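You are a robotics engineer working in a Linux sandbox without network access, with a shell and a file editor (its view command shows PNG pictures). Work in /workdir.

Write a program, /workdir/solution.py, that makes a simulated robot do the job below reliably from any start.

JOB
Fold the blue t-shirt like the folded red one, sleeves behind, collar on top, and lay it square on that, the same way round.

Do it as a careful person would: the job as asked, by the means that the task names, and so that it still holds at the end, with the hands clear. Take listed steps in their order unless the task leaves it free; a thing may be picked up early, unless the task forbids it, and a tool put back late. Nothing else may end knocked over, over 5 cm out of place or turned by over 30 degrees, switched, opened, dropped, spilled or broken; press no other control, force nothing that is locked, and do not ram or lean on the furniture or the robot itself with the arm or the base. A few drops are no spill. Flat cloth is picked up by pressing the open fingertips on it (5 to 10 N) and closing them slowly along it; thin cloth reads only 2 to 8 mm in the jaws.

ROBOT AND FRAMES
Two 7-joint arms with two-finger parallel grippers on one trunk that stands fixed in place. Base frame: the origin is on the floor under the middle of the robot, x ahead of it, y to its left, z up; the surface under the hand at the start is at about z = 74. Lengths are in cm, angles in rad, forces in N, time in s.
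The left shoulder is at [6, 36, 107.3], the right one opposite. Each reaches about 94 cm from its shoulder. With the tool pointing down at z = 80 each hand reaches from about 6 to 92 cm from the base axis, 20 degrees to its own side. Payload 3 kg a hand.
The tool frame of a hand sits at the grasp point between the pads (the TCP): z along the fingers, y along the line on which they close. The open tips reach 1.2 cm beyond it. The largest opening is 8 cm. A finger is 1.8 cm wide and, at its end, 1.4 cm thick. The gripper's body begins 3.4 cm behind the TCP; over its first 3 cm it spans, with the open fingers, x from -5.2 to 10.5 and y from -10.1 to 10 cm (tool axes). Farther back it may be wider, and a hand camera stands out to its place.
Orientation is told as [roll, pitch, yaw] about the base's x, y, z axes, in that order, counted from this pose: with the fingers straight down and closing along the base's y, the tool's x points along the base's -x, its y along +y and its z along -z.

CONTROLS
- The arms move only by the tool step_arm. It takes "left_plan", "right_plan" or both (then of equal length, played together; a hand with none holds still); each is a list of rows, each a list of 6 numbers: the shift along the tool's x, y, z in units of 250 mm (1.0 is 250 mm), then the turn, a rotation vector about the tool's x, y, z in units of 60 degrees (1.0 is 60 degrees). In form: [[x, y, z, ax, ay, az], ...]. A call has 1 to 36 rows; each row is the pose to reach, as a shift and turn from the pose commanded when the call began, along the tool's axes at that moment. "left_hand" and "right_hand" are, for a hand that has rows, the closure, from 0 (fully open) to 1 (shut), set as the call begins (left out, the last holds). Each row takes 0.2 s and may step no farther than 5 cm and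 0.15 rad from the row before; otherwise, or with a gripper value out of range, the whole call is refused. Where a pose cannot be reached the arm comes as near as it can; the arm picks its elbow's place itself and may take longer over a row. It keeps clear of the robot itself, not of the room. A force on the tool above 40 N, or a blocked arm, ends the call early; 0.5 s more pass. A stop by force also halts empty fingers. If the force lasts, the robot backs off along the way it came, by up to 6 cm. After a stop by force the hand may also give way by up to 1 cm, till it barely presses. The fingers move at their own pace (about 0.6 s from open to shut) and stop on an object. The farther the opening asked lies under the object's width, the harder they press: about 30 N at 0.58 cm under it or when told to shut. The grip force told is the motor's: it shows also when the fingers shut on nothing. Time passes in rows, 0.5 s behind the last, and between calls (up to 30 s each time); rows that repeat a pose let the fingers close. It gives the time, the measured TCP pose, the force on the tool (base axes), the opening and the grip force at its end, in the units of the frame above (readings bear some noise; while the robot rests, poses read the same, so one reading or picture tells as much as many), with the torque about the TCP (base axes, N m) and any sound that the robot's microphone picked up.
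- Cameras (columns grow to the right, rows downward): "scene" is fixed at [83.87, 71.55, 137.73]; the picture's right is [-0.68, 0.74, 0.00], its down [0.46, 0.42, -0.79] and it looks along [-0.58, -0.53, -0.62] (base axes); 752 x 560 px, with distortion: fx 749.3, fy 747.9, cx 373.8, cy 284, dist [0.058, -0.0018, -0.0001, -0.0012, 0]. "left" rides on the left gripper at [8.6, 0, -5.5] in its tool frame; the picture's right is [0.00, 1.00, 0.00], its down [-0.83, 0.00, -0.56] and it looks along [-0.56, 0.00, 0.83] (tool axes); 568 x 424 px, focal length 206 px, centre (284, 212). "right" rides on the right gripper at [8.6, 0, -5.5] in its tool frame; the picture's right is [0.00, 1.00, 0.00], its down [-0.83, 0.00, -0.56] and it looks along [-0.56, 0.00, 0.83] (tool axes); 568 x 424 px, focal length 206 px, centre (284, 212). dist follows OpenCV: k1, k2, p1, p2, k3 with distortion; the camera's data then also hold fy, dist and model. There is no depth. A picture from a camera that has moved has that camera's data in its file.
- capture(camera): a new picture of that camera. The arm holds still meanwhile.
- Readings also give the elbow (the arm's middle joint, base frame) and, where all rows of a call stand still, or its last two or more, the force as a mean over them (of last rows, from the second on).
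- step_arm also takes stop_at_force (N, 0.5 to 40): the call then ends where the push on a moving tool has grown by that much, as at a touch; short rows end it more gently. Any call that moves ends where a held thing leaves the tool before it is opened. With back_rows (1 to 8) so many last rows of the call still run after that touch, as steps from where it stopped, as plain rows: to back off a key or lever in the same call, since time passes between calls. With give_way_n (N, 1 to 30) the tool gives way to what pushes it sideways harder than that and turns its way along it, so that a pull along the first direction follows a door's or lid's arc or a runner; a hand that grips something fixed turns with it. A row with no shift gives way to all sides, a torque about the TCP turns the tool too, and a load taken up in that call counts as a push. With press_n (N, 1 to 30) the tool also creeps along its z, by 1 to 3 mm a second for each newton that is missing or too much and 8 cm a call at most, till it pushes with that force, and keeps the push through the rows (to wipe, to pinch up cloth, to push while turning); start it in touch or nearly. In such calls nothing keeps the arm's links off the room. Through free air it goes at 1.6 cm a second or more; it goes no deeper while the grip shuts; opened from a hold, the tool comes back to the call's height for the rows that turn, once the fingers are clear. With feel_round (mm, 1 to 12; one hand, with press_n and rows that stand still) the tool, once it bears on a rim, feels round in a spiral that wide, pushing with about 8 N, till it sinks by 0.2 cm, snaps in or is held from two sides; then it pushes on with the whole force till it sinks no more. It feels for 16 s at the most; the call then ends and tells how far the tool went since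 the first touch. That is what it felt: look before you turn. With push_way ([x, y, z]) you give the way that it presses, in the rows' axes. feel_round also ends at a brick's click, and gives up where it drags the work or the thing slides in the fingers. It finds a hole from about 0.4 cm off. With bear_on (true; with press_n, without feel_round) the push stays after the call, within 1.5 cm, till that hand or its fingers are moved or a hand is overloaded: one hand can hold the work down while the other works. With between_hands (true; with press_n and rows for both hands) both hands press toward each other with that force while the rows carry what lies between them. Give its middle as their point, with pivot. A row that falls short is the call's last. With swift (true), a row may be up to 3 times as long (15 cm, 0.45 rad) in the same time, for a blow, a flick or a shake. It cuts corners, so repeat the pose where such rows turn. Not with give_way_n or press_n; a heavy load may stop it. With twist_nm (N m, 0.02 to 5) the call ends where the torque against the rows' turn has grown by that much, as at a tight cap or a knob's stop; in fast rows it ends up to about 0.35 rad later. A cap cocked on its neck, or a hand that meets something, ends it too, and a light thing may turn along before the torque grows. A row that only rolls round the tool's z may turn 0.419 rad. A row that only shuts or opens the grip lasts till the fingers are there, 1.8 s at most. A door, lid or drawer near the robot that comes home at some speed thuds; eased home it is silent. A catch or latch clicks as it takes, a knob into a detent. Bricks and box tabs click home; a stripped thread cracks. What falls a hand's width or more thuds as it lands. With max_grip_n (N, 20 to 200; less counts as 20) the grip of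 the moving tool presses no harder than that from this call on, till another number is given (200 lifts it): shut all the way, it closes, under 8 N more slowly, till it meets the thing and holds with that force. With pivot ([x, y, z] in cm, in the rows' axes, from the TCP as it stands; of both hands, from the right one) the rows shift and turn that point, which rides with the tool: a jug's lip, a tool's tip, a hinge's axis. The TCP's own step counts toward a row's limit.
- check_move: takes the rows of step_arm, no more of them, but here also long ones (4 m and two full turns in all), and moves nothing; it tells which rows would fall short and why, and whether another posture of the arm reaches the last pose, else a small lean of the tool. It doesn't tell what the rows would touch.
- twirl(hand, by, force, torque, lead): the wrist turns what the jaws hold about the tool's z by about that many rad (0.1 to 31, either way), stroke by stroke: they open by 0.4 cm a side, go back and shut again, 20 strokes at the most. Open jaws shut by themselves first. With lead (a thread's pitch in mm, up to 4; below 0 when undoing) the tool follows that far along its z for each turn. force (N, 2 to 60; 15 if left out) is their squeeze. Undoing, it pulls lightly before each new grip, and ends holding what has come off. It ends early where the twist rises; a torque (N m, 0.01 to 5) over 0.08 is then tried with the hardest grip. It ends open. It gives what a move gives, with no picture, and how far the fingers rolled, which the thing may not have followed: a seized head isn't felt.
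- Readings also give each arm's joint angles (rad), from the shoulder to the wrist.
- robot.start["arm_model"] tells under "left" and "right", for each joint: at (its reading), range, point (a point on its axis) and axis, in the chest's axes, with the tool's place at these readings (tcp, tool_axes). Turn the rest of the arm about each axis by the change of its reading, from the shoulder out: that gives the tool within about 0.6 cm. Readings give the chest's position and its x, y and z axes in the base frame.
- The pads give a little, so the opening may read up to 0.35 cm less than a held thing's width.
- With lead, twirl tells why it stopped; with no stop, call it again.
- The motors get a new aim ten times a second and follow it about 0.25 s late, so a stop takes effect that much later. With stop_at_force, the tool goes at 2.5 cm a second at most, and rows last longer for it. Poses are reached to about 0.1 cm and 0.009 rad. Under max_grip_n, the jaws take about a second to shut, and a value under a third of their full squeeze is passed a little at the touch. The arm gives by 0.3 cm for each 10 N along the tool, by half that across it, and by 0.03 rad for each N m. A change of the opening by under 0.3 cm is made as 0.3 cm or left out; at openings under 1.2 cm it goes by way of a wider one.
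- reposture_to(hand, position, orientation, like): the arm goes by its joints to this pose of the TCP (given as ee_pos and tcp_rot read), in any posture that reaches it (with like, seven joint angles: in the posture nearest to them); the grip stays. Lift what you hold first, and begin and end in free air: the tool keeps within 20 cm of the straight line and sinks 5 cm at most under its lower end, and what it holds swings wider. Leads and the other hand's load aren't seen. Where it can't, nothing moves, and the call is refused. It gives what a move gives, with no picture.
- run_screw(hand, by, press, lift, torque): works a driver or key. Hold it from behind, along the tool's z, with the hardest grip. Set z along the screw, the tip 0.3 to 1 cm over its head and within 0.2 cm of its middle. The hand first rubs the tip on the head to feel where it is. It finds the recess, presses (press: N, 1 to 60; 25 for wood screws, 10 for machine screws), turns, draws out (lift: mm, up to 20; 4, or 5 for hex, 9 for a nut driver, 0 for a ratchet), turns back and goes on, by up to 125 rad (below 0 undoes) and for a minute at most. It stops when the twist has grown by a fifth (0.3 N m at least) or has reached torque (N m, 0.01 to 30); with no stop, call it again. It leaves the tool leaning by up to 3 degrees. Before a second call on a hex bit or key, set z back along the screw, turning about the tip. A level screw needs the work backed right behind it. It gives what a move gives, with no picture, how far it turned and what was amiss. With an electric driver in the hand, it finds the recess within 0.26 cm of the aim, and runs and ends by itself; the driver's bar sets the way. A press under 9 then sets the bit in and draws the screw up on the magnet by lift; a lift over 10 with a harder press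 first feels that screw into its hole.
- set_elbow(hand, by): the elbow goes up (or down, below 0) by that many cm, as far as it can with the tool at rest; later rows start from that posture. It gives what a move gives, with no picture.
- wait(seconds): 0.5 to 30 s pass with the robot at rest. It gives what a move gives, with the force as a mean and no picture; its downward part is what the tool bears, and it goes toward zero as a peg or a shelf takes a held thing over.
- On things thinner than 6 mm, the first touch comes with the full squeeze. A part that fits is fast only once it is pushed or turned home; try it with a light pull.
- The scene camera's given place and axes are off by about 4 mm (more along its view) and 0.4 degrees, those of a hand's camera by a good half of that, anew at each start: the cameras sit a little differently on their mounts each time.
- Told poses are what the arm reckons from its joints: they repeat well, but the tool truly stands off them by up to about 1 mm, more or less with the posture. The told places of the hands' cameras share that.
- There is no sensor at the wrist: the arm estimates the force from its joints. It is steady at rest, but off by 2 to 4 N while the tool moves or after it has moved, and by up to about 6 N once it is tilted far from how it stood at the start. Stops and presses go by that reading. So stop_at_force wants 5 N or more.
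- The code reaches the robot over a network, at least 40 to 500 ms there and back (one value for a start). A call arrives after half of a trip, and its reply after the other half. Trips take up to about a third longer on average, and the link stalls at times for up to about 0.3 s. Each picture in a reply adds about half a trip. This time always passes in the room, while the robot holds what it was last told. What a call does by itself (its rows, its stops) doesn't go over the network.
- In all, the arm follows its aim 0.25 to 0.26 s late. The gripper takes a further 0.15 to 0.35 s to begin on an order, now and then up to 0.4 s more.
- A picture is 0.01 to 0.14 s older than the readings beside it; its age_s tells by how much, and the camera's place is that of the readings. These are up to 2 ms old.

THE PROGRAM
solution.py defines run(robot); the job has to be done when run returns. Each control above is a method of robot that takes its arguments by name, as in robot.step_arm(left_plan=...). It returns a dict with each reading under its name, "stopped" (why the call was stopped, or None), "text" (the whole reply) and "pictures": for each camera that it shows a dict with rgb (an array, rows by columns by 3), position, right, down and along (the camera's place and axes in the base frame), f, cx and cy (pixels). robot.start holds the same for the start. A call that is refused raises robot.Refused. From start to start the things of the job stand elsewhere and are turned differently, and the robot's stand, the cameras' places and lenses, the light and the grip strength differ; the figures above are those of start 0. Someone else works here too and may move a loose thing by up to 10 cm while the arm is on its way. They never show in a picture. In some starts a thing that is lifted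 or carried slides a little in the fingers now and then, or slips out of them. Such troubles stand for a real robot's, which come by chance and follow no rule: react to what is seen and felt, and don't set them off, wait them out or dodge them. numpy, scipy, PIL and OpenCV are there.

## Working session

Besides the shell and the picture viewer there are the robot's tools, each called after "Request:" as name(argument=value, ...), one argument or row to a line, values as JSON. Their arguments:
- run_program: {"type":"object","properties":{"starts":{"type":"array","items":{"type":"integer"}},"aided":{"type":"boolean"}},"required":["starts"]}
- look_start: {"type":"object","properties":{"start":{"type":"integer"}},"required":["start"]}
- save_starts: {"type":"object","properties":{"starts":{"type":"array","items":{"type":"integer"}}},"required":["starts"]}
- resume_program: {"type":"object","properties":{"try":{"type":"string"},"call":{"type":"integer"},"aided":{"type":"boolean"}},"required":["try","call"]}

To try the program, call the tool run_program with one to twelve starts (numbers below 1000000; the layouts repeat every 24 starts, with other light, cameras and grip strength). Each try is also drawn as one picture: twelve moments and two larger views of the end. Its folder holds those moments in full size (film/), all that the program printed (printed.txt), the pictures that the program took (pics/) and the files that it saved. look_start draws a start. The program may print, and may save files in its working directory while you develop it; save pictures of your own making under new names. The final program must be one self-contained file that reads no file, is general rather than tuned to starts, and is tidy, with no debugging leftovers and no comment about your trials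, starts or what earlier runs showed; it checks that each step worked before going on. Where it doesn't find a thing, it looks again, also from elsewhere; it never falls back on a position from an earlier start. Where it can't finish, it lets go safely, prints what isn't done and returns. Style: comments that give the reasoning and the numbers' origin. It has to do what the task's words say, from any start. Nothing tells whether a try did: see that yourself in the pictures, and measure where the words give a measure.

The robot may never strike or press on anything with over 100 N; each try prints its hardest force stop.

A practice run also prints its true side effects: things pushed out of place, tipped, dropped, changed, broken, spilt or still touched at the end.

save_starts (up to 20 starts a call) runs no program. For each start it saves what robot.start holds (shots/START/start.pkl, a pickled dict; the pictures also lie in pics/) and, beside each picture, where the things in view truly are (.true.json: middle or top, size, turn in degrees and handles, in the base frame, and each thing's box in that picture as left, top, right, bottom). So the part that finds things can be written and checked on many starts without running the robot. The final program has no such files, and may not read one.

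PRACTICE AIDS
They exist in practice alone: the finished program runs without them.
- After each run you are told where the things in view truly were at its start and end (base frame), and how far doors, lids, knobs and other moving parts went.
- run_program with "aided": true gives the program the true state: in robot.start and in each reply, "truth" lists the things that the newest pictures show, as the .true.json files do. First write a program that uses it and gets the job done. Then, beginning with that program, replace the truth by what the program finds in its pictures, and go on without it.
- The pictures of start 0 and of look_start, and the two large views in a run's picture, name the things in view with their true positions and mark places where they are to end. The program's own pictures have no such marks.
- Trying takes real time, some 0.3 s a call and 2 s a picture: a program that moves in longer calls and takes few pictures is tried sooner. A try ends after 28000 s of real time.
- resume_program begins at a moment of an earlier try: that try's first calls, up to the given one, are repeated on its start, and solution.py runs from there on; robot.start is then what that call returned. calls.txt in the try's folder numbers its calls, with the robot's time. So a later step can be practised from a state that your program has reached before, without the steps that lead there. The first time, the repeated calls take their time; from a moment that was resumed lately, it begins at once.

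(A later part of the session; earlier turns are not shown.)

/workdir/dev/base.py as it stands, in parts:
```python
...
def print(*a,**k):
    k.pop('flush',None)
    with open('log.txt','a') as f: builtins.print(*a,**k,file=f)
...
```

Request:
run_program(
  starts=[1,2,3,4,5,6,7,8,9,10,11,16],
  aided=true,
)

```text
start 1: the program ran to its end; ended at 191 s after 86 calls; force stops 0; side effects: none; picture: runs/010_start1/film.png
truly, at the start (base frame, cm): blue t-shirt middle [60.5, 14.6, 76.8], its own corners (two of the hem, then the upper outer ends) [[57.2, 10.6, 74.2], [57.8, 16.8, 74.2], [53.6, 17.8, 75.0], [63.6, 8.4, 74.1]], the middle of its top edge [65.8, 17.9, 75.5], 20% lying open; folded red t-shirt middle [63.4, -27.6, 77.1], turned -103.0 degrees; folded cream t-shirt middle [64.3, -27.7, 75.0], turned -105.0 degrees
truly, at the end (base frame, cm): blue t-shirt middle [63.9, -28.0, 79.7], its own corners (two of the hem, then the upper outer ends) [[70.0, -28.8, 78.5], [68.8, -35.7, 78.3], [62.1, -26.2, 78.6], [76.3, -22.7, 75.9]], the middle of its top edge [71.5, -31.9, 80.3], 30% lying open; folded red t-shirt middle [63.4, -27.6, 77.1], turned -103.0 degrees; folded cream t-shirt middle [64.3, -27.7, 75.0], turned -105.0 degrees

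start 2: the program crashed; ended at 113 s after 50 calls; force stops 0; side effects: none; picture: runs/010_start2/film.png
truly, at the start (base frame, cm): blue t-shirt middle [61.5, 13.4, 76.8], its own corners (two of the hem, then the upper outer ends) [[56.7, 11.5, 74.2], [60.1, 16.6, 74.2], [56.8, 19.5, 75.0], [61.3, 6.5, 74.1]], the middle of its top edge [67.7, 13.9, 75.5], 20% lying open; folded red t-shirt middle [65.1, -17.5, 77.1], turned -119.0 degrees; folded cream t-shirt middle [66.0, -17.2, 75.0], turned -122.0 degrees
truly, at the end (base frame, cm): blue t-shirt middle [56.3, 24.4, 74.7], its own corners (two of the hem, then the upper outer ends) [[33.7, 10.1, 74.5], [36.6, 29.6, 75.7], [65.3, 36.8, 76.6], [65.1, 10.0, 74.1]], the middle of its top edge [75.9, 26.6, 74.2], 77% lying open; folded red t-shirt middle [65.1, -17.5, 77.1], turned -119.0 degrees; folded cream t-shirt middle [66.0, -17.2, 75.0], turned -122.0 degrees; ink cartridge box middle [52.8, -67.0, 76.4], turned -6.0 degrees; small power bank middle [38.8, -68.0, 75.1], turned -85.0 degrees
Traceback (most recent call last):
  File "solution.py", line 7, in run
    m=folds(A,robot,m,v)
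  File "/workdir/dev/exp3.py", line 75, in folds
    mask=look(A,robot,'right',F.at(22,0),'b2'+h[0],42)
  File "/workdir/dev/exp3.py", line 7, in look
    A.fly(h,view(h,c,dist,yaw))
    ~~~~~^^^^^^^^^^^^^^^^^^^^^^
  File "/workdir/dev/arms.py", line 136, in fly
    self.last = self.robot.reposture_to(
                ~~~~~~~~~~~~~~~~~~~~~~~^
Refused: it found no way there; nothing moved

start 3: the program ran to its end; ended at 168 s after 73 calls; force stops 0; side effects: wash tee is still touched; picture: runs/010_start3/film.png
truly, at the start (base frame, cm): blue t-shirt middle [63.0, 0.7, 76.8], its own corners (two of the hem, then the upper outer ends) [[60.0, -3.5, 74.2], [60.0, 2.7, 74.2], [55.8, 3.4, 75.0], [66.5, -5.2, 74.1]], the middle of its top edge [67.9, 4.5, 75.5], 21% lying open; folded red t-shirt middle [58.6, -35.4, 77.1], turned -109.0 degrees; folded cream t-shirt middle [59.5, -35.1, 75.0], turned -112.0 degrees
truly, at the end (base frame, cm): blue t-shirt middle [75.5, 10.0, 75.5], its own corners (two of the hem, then the upper outer ends) [[75.7, 2.3, 79.4], [75.6, 14.4, 77.7], [79.0, 16.7, 75.4], [75.3, 8.8, 74.6]], the middle of its top edge [86.7, 8.8, 74.2], 27% lying open

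start 4: the program ran to its end; ended at 180 s after 73 calls; force stops 0; side effects: none; picture: runs/010_start4/film.png
truly, at the start (base frame, cm): blue t-shirt middle [68.9, -3.3, 76.8], its own corners (two of the hem, then the upper outer ends) [[64.5, -6.0, 74.2], [67.0, -0.4, 74.2], [63.4, 2.0, 75.0], [69.8, -10.1, 74.1]], the middle of its top edge [75.0, -1.9, 75.5], 21% lying open; folded red t-shirt middle [60.8, -30.1, 77.1], turned -68.0 degrees; folded cream t-shirt middle [61.6, -29.3, 75.0], turned -71.0 degrees
truly, at the end (base frame, cm): blue t-shirt middle [79.3, 13.4, 75.5], its own corners (two of the hem, then the upper outer ends) [[89.5, 15.5, 77.5], [80.0, 13.5, 78.4], [78.1, 19.5, 74.9], [77.9, 10.1, 75.7]], the middle of its top edge [86.6, 13.8, 74.1], 24% lying open

start 5: the program ran to its end; ended at 193 s after 88 calls; force stops 0; side effects: none; picture: runs/010_start5/film.png
truly, at the start (base frame, cm): blue t-shirt middle [69.5, 9.6, 76.8], its own corners (two of the hem, then the upper outer ends) [[65.8, 6.0, 74.2], [67.0, 12.0, 74.2], [62.9, 13.4, 75.0], [72.0, 3.1, 74.1]], the middle of its top edge [75.0, 12.4, 75.5], 20% lying open; folded red t-shirt middle [73.7, -31.2, 77.1], turned -88.0 degrees; folded cream t-shirt middle [74.7, -30.7, 75.0], turned -90.0 degrees
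truly, at the end (base frame, cm): blue t-shirt middle [73.7, -30.1, 79.9], its own corners (two of the hem, then the upper outer ends) [[81.0, -20.0, 74.4], [78.0, -38.1, 78.3], [86.1, -37.7, 79.1], [76.0, -25.8, 79.6]], the middle of its top edge [80.1, -31.3, 78.5], 29% lying open; folded red t-shirt middle [73.7, -31.2, 77.1], turned -88.0 degrees; folded cream t-shirt middle [74.7, -30.7, 75.0], turned -90.0 degrees

start 6: the program ran to its end; ended at 176 s after 86 calls; force stops 0; side effects: none; picture: runs/010_start6/film.png
truly, at the start (base frame, cm): blue t-shirt middle [60.2, 5.6, 76.8], its own corners (two of the hem, then the upper outer ends) [[56.9, 1.7, 74.2], [57.5, 7.8, 74.2], [53.3, 8.9, 75.0], [63.2, -0.6, 74.1]], the middle of its top edge [65.5, 8.9, 75.5], 20% lying open; folded red t-shirt middle [59.9, -25.6, 77.1], turned -91.0 degrees; folded cream t-shirt middle [60.9, -25.4, 75.0], turned -94.0 degrees
truly, at the end (base frame, cm): blue t-shirt middle [62.5, -26.1, 79.9], its own corners (two of the hem, then the upper outer ends) [[64.2, -24.4, 78.3], [59.6, -28.5, 78.4], [71.8, -35.5, 74.6], [71.5, -16.3, 74.1]], the middle of its top edge [67.7, -26.8, 78.5], 29% lying open; folded red t-shirt middle [59.9, -25.6, 77.1], turned -91.0 degrees; folded cream t-shirt middle [60.9, -25.4, 75.0], turned -94.0 degrees

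start 7: the program ran to its end; ended at 164 s after 73 calls; force stops 0; side effects: wash tee is still touched; picture: runs/010_start7/film.png
truly, at the start (base frame, cm): blue t-shirt middle [66.7, -0.3, 76.8], its own corners (two of the hem, then the upper outer ends) [[62.9, -3.8, 74.2], [64.2, 2.2, 74.2], [60.2, 3.7, 75.0], [69.0, -6.8, 74.1]], the middle of its top edge [72.3, 2.4, 75.5], 20% lying open; folded red t-shirt middle [65.9, -38.1, 77.1], turned -88.0 degrees; folded cream t-shirt middle [66.9, -37.6, 75.0], turned -90.0 degrees
truly, at the end (base frame, cm): blue t-shirt middle [81.4, 6.0, 75.6], its own corners (two of the hem, then the upper outer ends) [[89.5, 4.0, 78.0], [91.5, 7.5, 78.4], [76.0, 7.6, 75.9], [78.9, -1.3, 75.9]], the middle of its top edge [87.2, 6.1, 74.1], 26% lying open

start 8: the program crashed; ended at 145 s after 68 calls; force stops 0; side effects: none; picture: runs/010_start8/film.png
truly, at the start (base frame, cm): blue t-shirt middle [68.9, 18.3, 76.8], its own corners (two of the hem, then the upper outer ends) [[65.6, 14.3, 74.2], [66.2, 20.5, 74.2], [62.0, 21.5, 75.0], [72.0, 12.1, 74.1]], the middle of its top edge [74.2, 21.7, 75.5], 20% lying open; folded red t-shirt middle [63.1, -24.1, 77.1], turned -75.0 degrees; folded cream t-shirt middle [64.1, -22.9, 75.0], turned -77.0 degrees
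truly, at the end (base frame, cm): blue t-shirt middle [71.8, 18.8, 75.0], its own corners (two of the hem, then the upper outer ends) [[54.7, 4.7, 74.4], [51.3, 20.2, 75.5], [81.0, 23.8, 76.8], [81.7, 13.4, 76.7]], the middle of its top edge [91.1, 18.2, 74.2], 52% lying open
Traceback (most recent call last):
  File "solution.py", line 8, in run
    m,u=half(A,robot,m,w)
        ~~~~^^^^^^^^^^^^^
  File "/workdir/dev/exp3.py", line 90, in half
    pinch(A,w=w,slide={h:u*2 for h in HANDS},**g); held=lo+3.1; ends={h:c+u*(2*fold-held-1.5)+SIDE[h]*l*6 for h in HANDS}
    ~~~~~^^^^^^^^^^^^^^^^^^^^^^^^^^^^^^^^^^^^^^^^
  File "/workdir/dev/exp3.py", line 13, in pinch
    if hover: A.fly(h,up(p,11))
              ~~~~~^^^^^^^^^^^^
  File "/workdir/dev/arms.py", line 136, in fly
    self.last = self.robot.reposture_to(
                ~~~~~~~~~~~~~~~~~~~~~~~^
Refused: it found no way there; nothing moved

start 9: the program ran to its end; ended at 158 s after 73 calls; force stops 0; side effects: wash tee is still touched; picture: runs/010_start9/film.png
truly, at the start (base frame, cm): blue t-shirt middle [65.0, 3.7, 76.8], its own corners (two of the hem, then the upper outer ends) [[60.1, 2.1, 74.2], [63.8, 7.0, 74.2], [60.8, 10.1, 75.0], [64.3, -3.2, 74.1]], the middle of its top edge [71.2, 3.7, 75.5], 20% lying open; folded red t-shirt middle [68.3, -34.3, 77.1], turned -64.0 degrees; folded cream t-shirt middle [69.0, -33.8, 75.0], turned -66.0 degrees
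truly, at the end (base frame, cm): blue t-shirt middle [73.3, 9.6, 75.4], its own corners (two of the hem, then the upper outer ends) [[72.5, 10.1, 76.2], [70.3, 9.2, 76.1], [78.4, 16.9, 75.3], [78.1, 2.7, 75.7]], the middle of its top edge [86.7, 9.1, 74.2], 32% lying open

start 10: the program ran to its end; ended at 121 s after 57 calls; force stops 0; side effects: none; picture: runs/010_start10/film.png
truly, at the start (base frame, cm): blue t-shirt middle [66.2, 1.9, 76.8], its own corners (two of the hem, then the upper outer ends) [[61.7, -0.5, 74.2], [64.5, 5.0, 74.2], [61.0, 7.5, 75.0], [66.7, -5.0, 74.1]], the middle of its top edge [72.4, 3.0, 75.5], 20% lying open; folded red t-shirt middle [53.5, -25.6, 77.1], turned -63.0 degrees; folded cream t-shirt middle [54.2, -25.1, 75.0], turned -65.0 degrees
truly, at the end (base frame, cm): blue t-shirt middle [61.3, 17.2, 74.7], its own corners (two of the hem, then the upper outer ends) [[39.7, 13.7, 75.7], [42.0, 20.4, 74.9], [71.3, 28.4, 76.4], [69.8, -1.9, 74.1]], the middle of its top edge [80.9, 19.2, 74.2], 68% lying open; folded cream t-shirt middle [54.2, -25.1, 75.0], turned -65.0 degrees; folded red t-shirt middle [53.5, -25.6, 77.1], turned -63.0 degrees

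start 11: the program crashed; ended at 157 s after 75 calls; force stops 0; side effects: wash tee is still touched; picture: runs/010_start11/film.png
truly, at the start (base frame, cm): blue t-shirt middle [64.8, 3.3, 76.8], its own corners (two of the hem, then the upper outer ends) [[62.5, -1.3, 74.2], [61.6, 4.8, 74.2], [57.3, 4.8, 75.0], [69.2, -2.0, 74.1]], the middle of its top edge [69.1, 7.8, 75.5], 20% lying open; folded red t-shirt middle [64.7, -31.8, 77.1], turned -116.0 degrees; folded cream t-shirt middle [65.6, -31.4, 75.0], turned -119.0 degrees
truly, at the end (base frame, cm): blue t-shirt middle [75.6, 12.2, 75.4], its own corners (two of the hem, then the upper outer ends) [[83.0, 0.0, 77.8], [76.9, 19.5, 74.9], [76.5, 17.0, 75.7], [78.8, 6.4, 75.2]], the middle of its top edge [87.1, 12.1, 74.2], 28% lying open; folded cream t-shirt middle [65.6, -31.4, 75.0], turned -119.0 degrees; folded red t-shirt middle [64.7, -31.8, 77.1], turned -116.0 degrees
Traceback (most recent call last):
  File "solution.py", line 8, in run
    m,u=half(A,robot,m,w)
        ~~~~^^^^^^^^^^^^^
  File "/workdir/dev/exp3.py", line 91, in half
    flip(A,g,ends,.85,0 if v==2 else 10); let_go(A,{h:u*1.5 for h in g},w=w)
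                                          ~~~~~~^^^^^^^^^^^^^^^^^^^^^^^^^^^^
  File "/workdir/dev/exp3.py", line 25, in let_go
    A.go(**{h:[A.at[h],A.at[h],A.moved(h,*(.5*b)),A.moved(h,*b),A.moved(h,*(1.3*b),3),A.moved(h,*(1.3*b),7),A.moved(h,*(1.3*b),11)] for h,b in back.items()},opening={h:w for h in back})
    ~~~~^^^^^^^^^^^^^^^^^^^^^^^^^^^^^^^^^^^^^^^^^^^^^^^^^^^^^^^^^^^^^^^^^^^^^^^^^^^^^^^^^^^^^^^^^^^^^^^^^^^^^^^^^^^^^^^^^^^^^^^^^^^^^^^^^^^^^^^^^^^^^^^^^^^^^^^^^^^^^^^^^^^^^^^^^^^^^^^^^
  File "/workdir/dev/arms.py", line 120, in go
    self.last = self.robot.step_arm(**plans, **named)
                ~~~~~~~~~~~~~~~~~~~^^^^^^^^^^^^^^^^^^
Refused: row 4 steps farther than a row can; nothing moved

start 16: the program ran to its end; ended at 189 s after 86 calls; force stops 0; side effects: none; picture: runs/010_start16/film.png
truly, at the start (base frame, cm): blue t-shirt middle [56.6, 3.8, 76.8], its own corners (two of the hem, then the upper outer ends) [[52.4, 0.8, 74.2], [54.5, 6.6, 74.2], [50.7, 8.6, 75.0], [58.0, -3.0, 74.1]], the middle of its top edge [62.6, 5.7, 75.5], 20% lying open; folded red t-shirt middle [61.4, -25.4, 77.1], turned -91.0 degrees; folded cream t-shirt middle [62.4, -25.2, 75.0], turned -93.0 degrees
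truly, at the end (base frame, cm): blue t-shirt middle [60.6, -25.4, 80.4], its own corners (two of the hem, then the upper outer ends) [[68.9, -19.4, 78.5], [67.2, -27.5, 78.3], [70.6, -29.7, 78.3], [56.5, -23.2, 80.0]], the middle of its top edge [65.7, -25.6, 80.5], 25% lying open; folded red t-shirt middle [61.4, -25.4, 77.1], turned -91.0 degrees; folded cream t-shirt middle [62.4, -25.2, 75.0], turned -93.0 degrees
```

```bash
cd /workdir; python3 - <<'E'
import pickle,numpy as np
s=pickle.load(open('shots/3/start.pkl','rb'))
m=s['arm_model']['right']; print(m['at'],m['range'],m['axis'])
E
grep -A1 STOP runs/010_*/log.txt | cut -c6-300; python3 dev/tfit.py '010_start*/a2' '010_start*/a3'
```

```text
[0.10315, -0.11798, 0.05603, 2.11761, 0.00733, 1.14232, 0.15568] [[-2.86234, 2.86234], [-1.72788, 1.72788], [-2.86234, 2.86234], [0.10472, 3.03687], [-2.86234, 2.86234], [-0.57596, 3.12414], [-3.64774, 2.07694]] [[0.0, 0.0, 1.0], [-0.103, 0.9947, 0.0], [-0.117, -0.0121, 0.9931], [-0.1581, 0.9874, -0.0066], [0.8983, 0.1411, -0.416], [-0.1551, 0.9879, 0.0001], [-0.0005, 0.0, -1.0]]
010_start10/log.txt:STOP the arm fell short{'right': array([41.4, 15.3, 88. ,  0.1, -0. , -0.3])}
010_start10/log.txt-at stop t=120.5 L p[42.0, 36.0, 106.0] f[-0.2, -1.1, -1.7] w3.78 e[-4, 36, 138] R p[41.4, 15.2, 85.0] f[-0.1, -0.1, -1.3] w3.78 e[20, -15, 128]

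010_start3/log.txt:STOP the arm fell short{'right': array([83.6,  9.4, 94.9,  1.6,  1. ,  0.7])}
010_start3/log.txt-at stop t=167.8 L p[42.0, 35.9, 106.0] f[-0.7, 2.0, -0.8] w3.75 e[-4, 36, 138] R p[81.6, 9.4, 83.6] f[1.1, -0.5, -1.5] w4.24 e[35, -24, 100]

010_start4/log.txt:STOP the arm fell short{'right': array([83.7, 13.5, 94.7,  0.1,  1. ,  0.8])}
010_start4/log.txt-at stop t=179.4 L p[42.1, 35.9, 106.0] f[-2.0, 0.7, 0.8] w3.77 e[-4, 36, 138] R p[81.4, 13.3, 83.9] f[-0.6, -2.5, -0.9] w7.46 e[31, -18, 97]

010_start7/log.txt:STOP the arm fell short{'right': array([86.1,  6.8, 94.8,  0. ,  1.1,  0.7])}
010_start7/log.txt-at stop t=164.1 L p[42.0, 36.0, 106.0] f[1.1, 1.2, -0.3] w3.76 e[-4, 36, 138] R p[84.9, 6.7, 83.4] f[3.6, -0.7, 0.0] w7.53 e[32, -21, 96]

010_start9/log.txt:STOP the arm fell short{'right': array([83.6,  9.2, 94.8,  1.6,  1. ,  0.7])}
010_start9/log.txt-at stop t=158.3 L p[42.0, 36.0, 106.0] f[-0.5, -1.6, 1.3] w3.76 e[-4, 36, 138] R p[81.7, 9.0, 83.4] f[6.6, -2.9, -0.8] w4.22 e[35, -23, 99]
```

View /tmp/a.png

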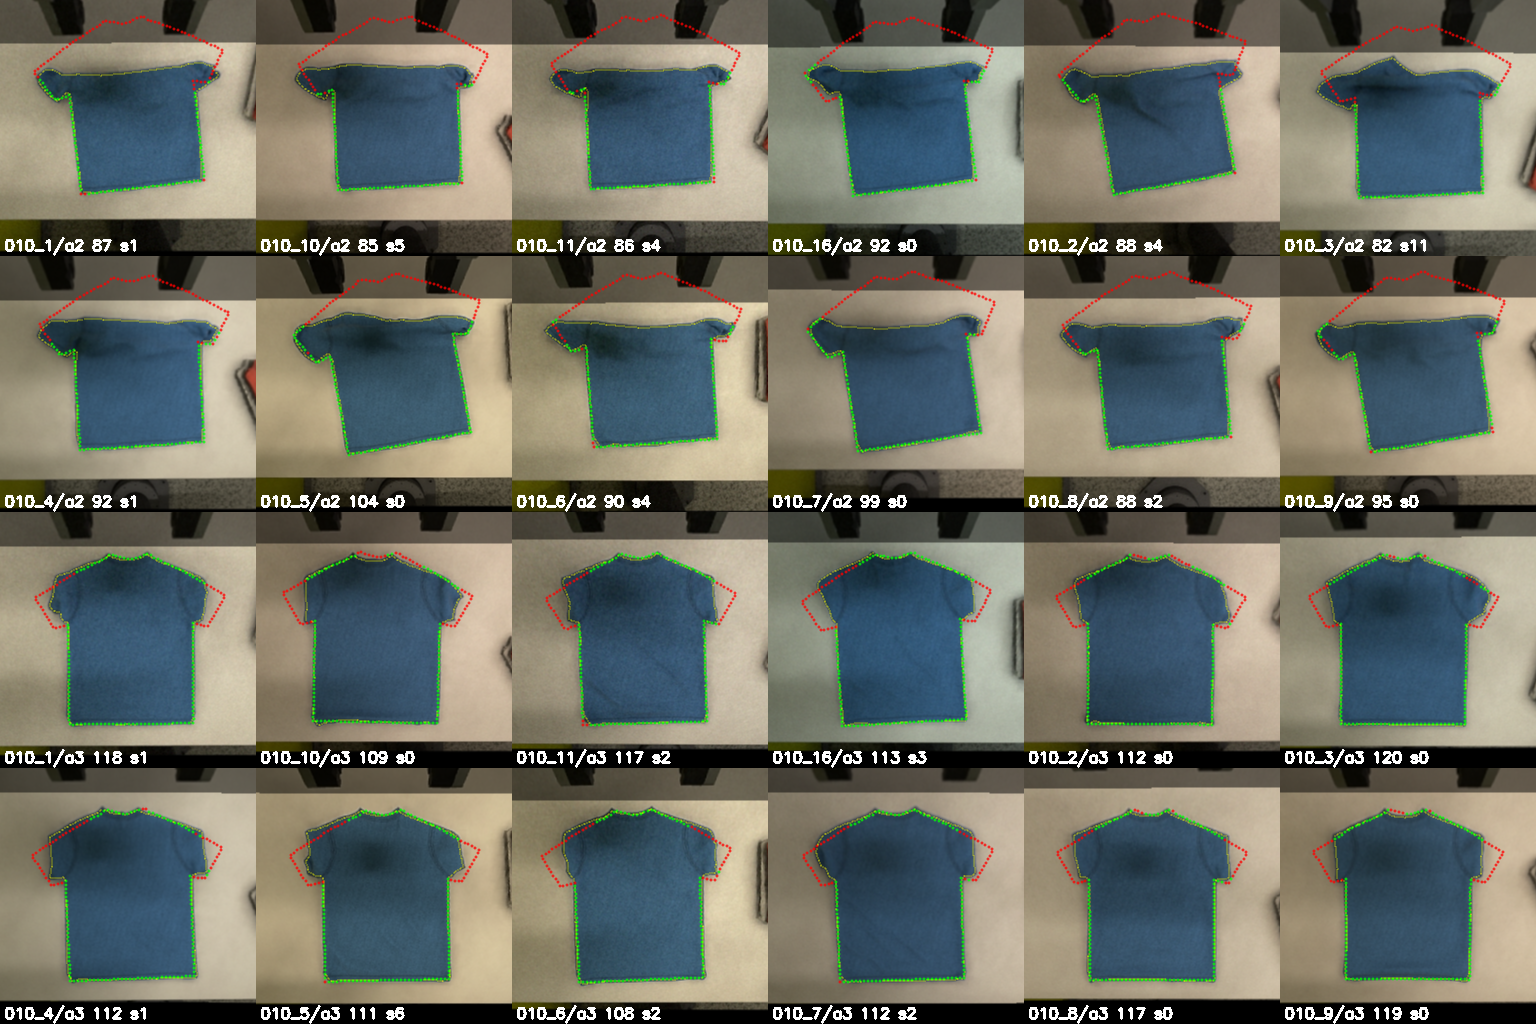

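```bash
cd /workdir; python3 dev/sheet.py 010 b1l,b2l,b1r,b2r,c1,d1 "cols=6,S=5,half=25.5,only=[1,5,6,16,3,4,9]"
```

```text
(no output)
```

View /tmp/a.png

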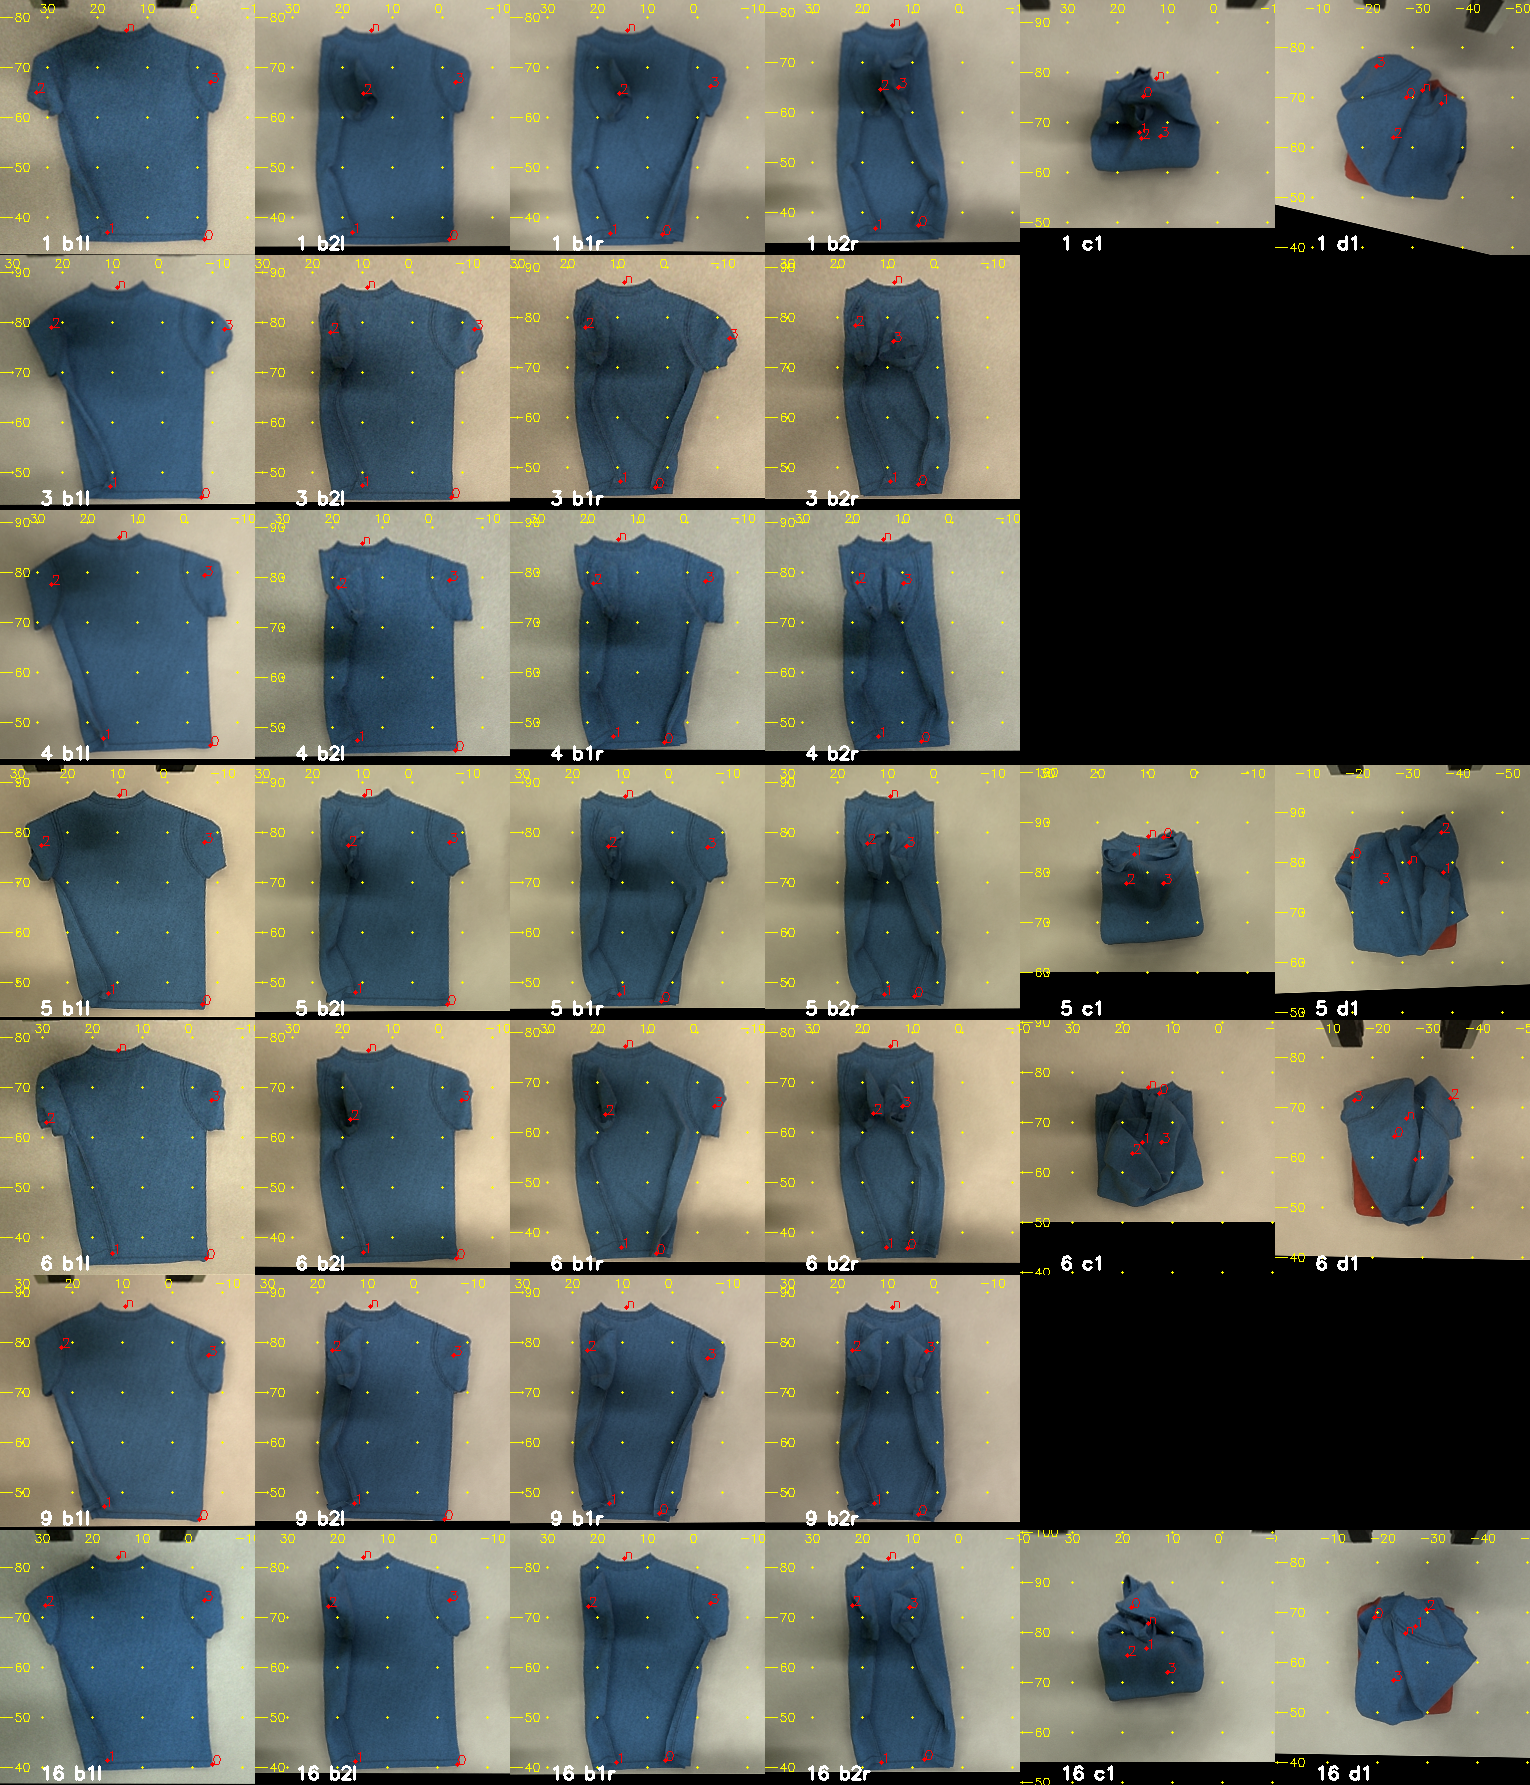

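```bash
cd /workdir; ls runs/010_start5/film; grep -v '^   ' runs/010_start5/log.txt | tail -16 | cut -c1-170; tail -22 runs/010_start5/calls.txt
```

```text
00_0s.png
01_13s.png
02_29s.png
03_43s.png
04_64s.png
05_79s.png
06_98s.png
07_112s.png
08_133s.png
09_149s.png
10_176s.png
11_193s.png
folded t=138.2 L p[42.0, 36.0, 106.0] f[-2.1, -1.0, -0.8] w3.76 e[-4, 36, 138] R p[75.3, 8.3, 76.6] f[1.2, 0.2, 0.7] w0.26 e[29, -13, 107]
b2r t=142.7 L p[42.0, 35.9, 106.0] f[-2.4, -1.1, -0.9] w3.76 e[-4, 36, 138] R p[62.7, 9.5, 108.6] f[1.1, 0.1, -0.6] w3.76 e[26, -21, 128]
strip [65.9, 8.9] [1.0, 0.1] -20.69 22.18 -9.41 9.69
hover t=148.7 L p[45.9, 13.5, 86.9] f[-0.8, 1.5, -0.6] w3.76 e[17, 32, 138] R p[46.6, 1.6, 86.9] f[-0.1, 0.7, -1.1] w3.76 e[31, -41, 128]
down t=151.5 L p[45.8, 13.5, 75.9] f[-1.0, 1.0, 4.6] w4.17 e[29, 34, 131] R p[46.7, 1.7, 75.8] f[-0.8, 0.9, 5.7] w4.15 e[35, -37, 123]
closed t=153.1 L p[47.8, 13.6, 75.9] f[-2.3, 1.8, 5.7] w0.27 e[28, 33, 131] R p[48.6, 1.8, 75.8] f[-1.7, 3.3, 7.1] w0.31 e[35, -37, 122]
folded t=156.9 L p[81.9, 15.8, 76.6] f[-1.6, -0.3, 0.8] w0.27 e[38, 31, 112] R p[82.8, 4.0, 78.4] f[-0.2, 0.4, 0.2] w0.31 e[38, -30, 103]
c1 t=166.2 L p[42.0, 36.0, 106.0] f[-1.1, 0.5, -0.8] w4.17 e[-4, 36, 138] R p[70.3, 9.6, 98.4] f[0.6, 0.3, 0.1] w4.20 e[28, -19, 124]
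packet [76.4, 9.3] [1.0, 0.0] 20.95 19.34
hover t=168.9 L p[42.0, 35.9, 106.0] f[-0.6, 0.8, 0.1] w4.17 e[-4, 36, 138] R p[66.9, 9.1, 86.9] f[-0.2, 1.4, -0.4] w4.20 e[36, -27, 116]
down t=171.7 L p[42.0, 36.0, 106.0] f[-0.8, 0.7, -0.7] w4.17 e[-4, 36, 138] R p[66.9, 9.1, 75.9] f[-0.6, -1.2, 2.2] w5.00 e[37, -25, 110]
closed t=173.2 L p[42.0, 36.0, 106.0] f[-0.7, 0.6, -0.5] w4.17 e[-4, 36, 138] R p[68.6, 9.1, 75.9] f[0.2, 0.3, 1.0] w0.44 e[36, -24, 109]
packet up t=176.0 L p[42.0, 36.0, 106.0] f[-1.3, 0.3, -0.3] w4.17 e[-4, 36, 138] R p[82.7, 9.6, 107.9] f[-0.7, 1.4, -0.9] w0.42 e[35, -25, 117]
over pile t=182.2 L p[42.0, 36.0, 106.0] f[-0.8, 0.5, -1.1] w4.17 e[-4, 36, 138] R p[84.3, -30.8, 108.1] f[2.1, 1.4, -1.2] w0.42 e[35, -38, 123]
on pile t=186.8 L p[42.0, 36.0, 106.0] f[-1.5, 0.3, -0.6] w4.17 e[-4, 36, 138] R p[63.2, -31.6, 80.8] f[2.0, -2.5, 2.0] w0.41 e[30, -30, 128]
d1 t=193.1 L p[42.0, 35.9, 106.0] f[0.1, -1.1, -0.4] w4.17 e[-4, 36, 138] R p[76.3, -31.1, 102.8] f[1.4, 0.3, -1.2] w4.01 e[32, -35, 127]
67 142.7 s capture
68 146.0 s reposture_to
69 148.7 s reposture_to
70 150.1 s step_arm
71 151.5 s step_arm
72 153.1 s step_arm
73 156.9 s step_arm
74 159.5 s step_arm
75 163.1 s reposture_to
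76 166.2 s reposture_to
77 166.3 s capture
78 168.9 s reposture_to
79 170.2 s step_arm
80 171.7 s step_arm
81 173.2 s step_arm
82 176.0 s step_arm
83 182.2 s step_arm
84 186.8 s step_arm
85 188.6 s step_arm
86 189.8 s step_arm
87 193.1 s reposture_to
88 193.2 s capture
```

View /workdir/runs/010_start5/film.png

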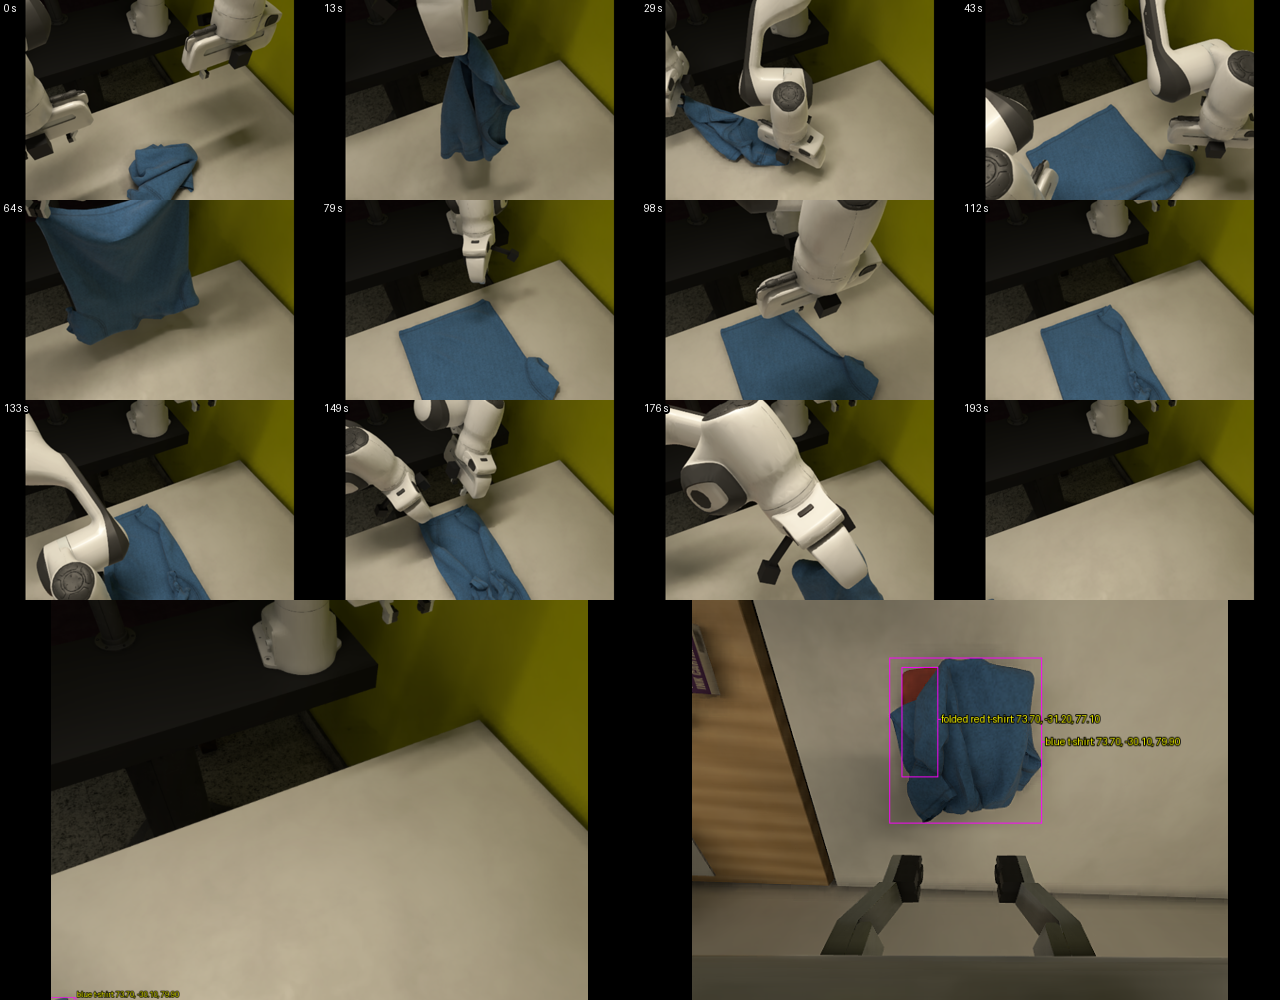

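```bash
cd /workdir; python3 - <<'E'
import pickle,glob,json,numpy as np
for s in (1,3,4,5,6,9,16):
    o=[]
    for n in ('a3','b1l','b2l','b2r','c1','d1'):
        try: t=[t for t in pickle.load(open(f'runs/010_start{s}/{n}.pkl','rb'))['truth'] if t['name'].startswith('blue')][0]; o.append((n,t['top_z']))
        except Exception as e: pass
    print(s,o)
r=[]
for i,L in enumerate(json.load(open('dev/layouts.json'))):
    a=np.radians(L['yaw']); u=np.array([np.cos(a),np.sin(a)]); l=np.array([-u[1],u[0]]); c=np.array(L['pile'][:2])
    r.append((i,int(np.linalg.norm(c-10*u+6.5*l-[6,36])),int(np.linalg.norm(c+11*u+6.5*l-[6,36]))))
print(r)
E
python3 - <<'E'
import pickle,cv2,numpy as np
ims=[]
for s,n in ((5,'b2r'),(5,'c1'),(9,'b2r'),(4,'b2r')):
    p=pickle.load(open(f'/workdir/runs/010_start{s}/{n}.pkl','rb')); im=p['rgb'][0:270,170:400]
    ims.append(cv2.resize(np.clip(im*1.4,0,255).astype(np.uint8),None,fx=1.7,fy=1.7,interpolation=cv2.INTER_CUBIC))
cv2.imwrite('/tmp/a.png',np.hstack(ims)[...,::-1])
E
```

```text
1 [('a3', 77.3), ('b1l', 77.1), ('b2l', 77.0), ('b2r', 78.9), ('c1', 80.0), ('d1', 83.4)]
3 [('a3', 76.8), ('b1l', 76.8), ('b2l', 78.8), ('b2r', 78.1)]
4 [('a3', 76.1), ('b1l', 76.9), ('b2l', 78.1), ('b2r', 78.3)]
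5 [('a3', 77.3), ('b1l', 77.0), ('b2l', 77.0), ('b2r', 77.4), ('c1', 78.3), ('d1', 83.4)]
6 [('a3', 78.1), ('b1l', 77.7), ('b2l', 77.4), ('b2r', 78.5), ('c1', 79.4), ('d1', 83.8)]
9 [('a3', 76.8), ('b1l', 76.8), ('b2l', 77.6), ('b2r', 77.7)]
16 [('a3', 76.4), ('b1l', 76.7), ('b2l', 79.6), ('b2r', 79.5), ('c1', 80.0), ('d1', 84.9)]
[(0, 58, 69), (1, 73, 91), (2, 68, 89), (3, 76, 94), (4, 77, 83), (5, 83, 98), (6, 70, 85), (7, 84, 97), (8, 72, 83), (9, 85, 91), (10, 70, 74), (11, 77, 97), (12, 82, 102), (13, 79, 82), (14, 82, 95), (15, 69, 74), (16, 71, 86), (17, 70, 84), (18, 85, 103), (19, 75, 83), (20, 80, 98), (21, 73, 93), (22, 71, 82), (23, 84, 100)]
```

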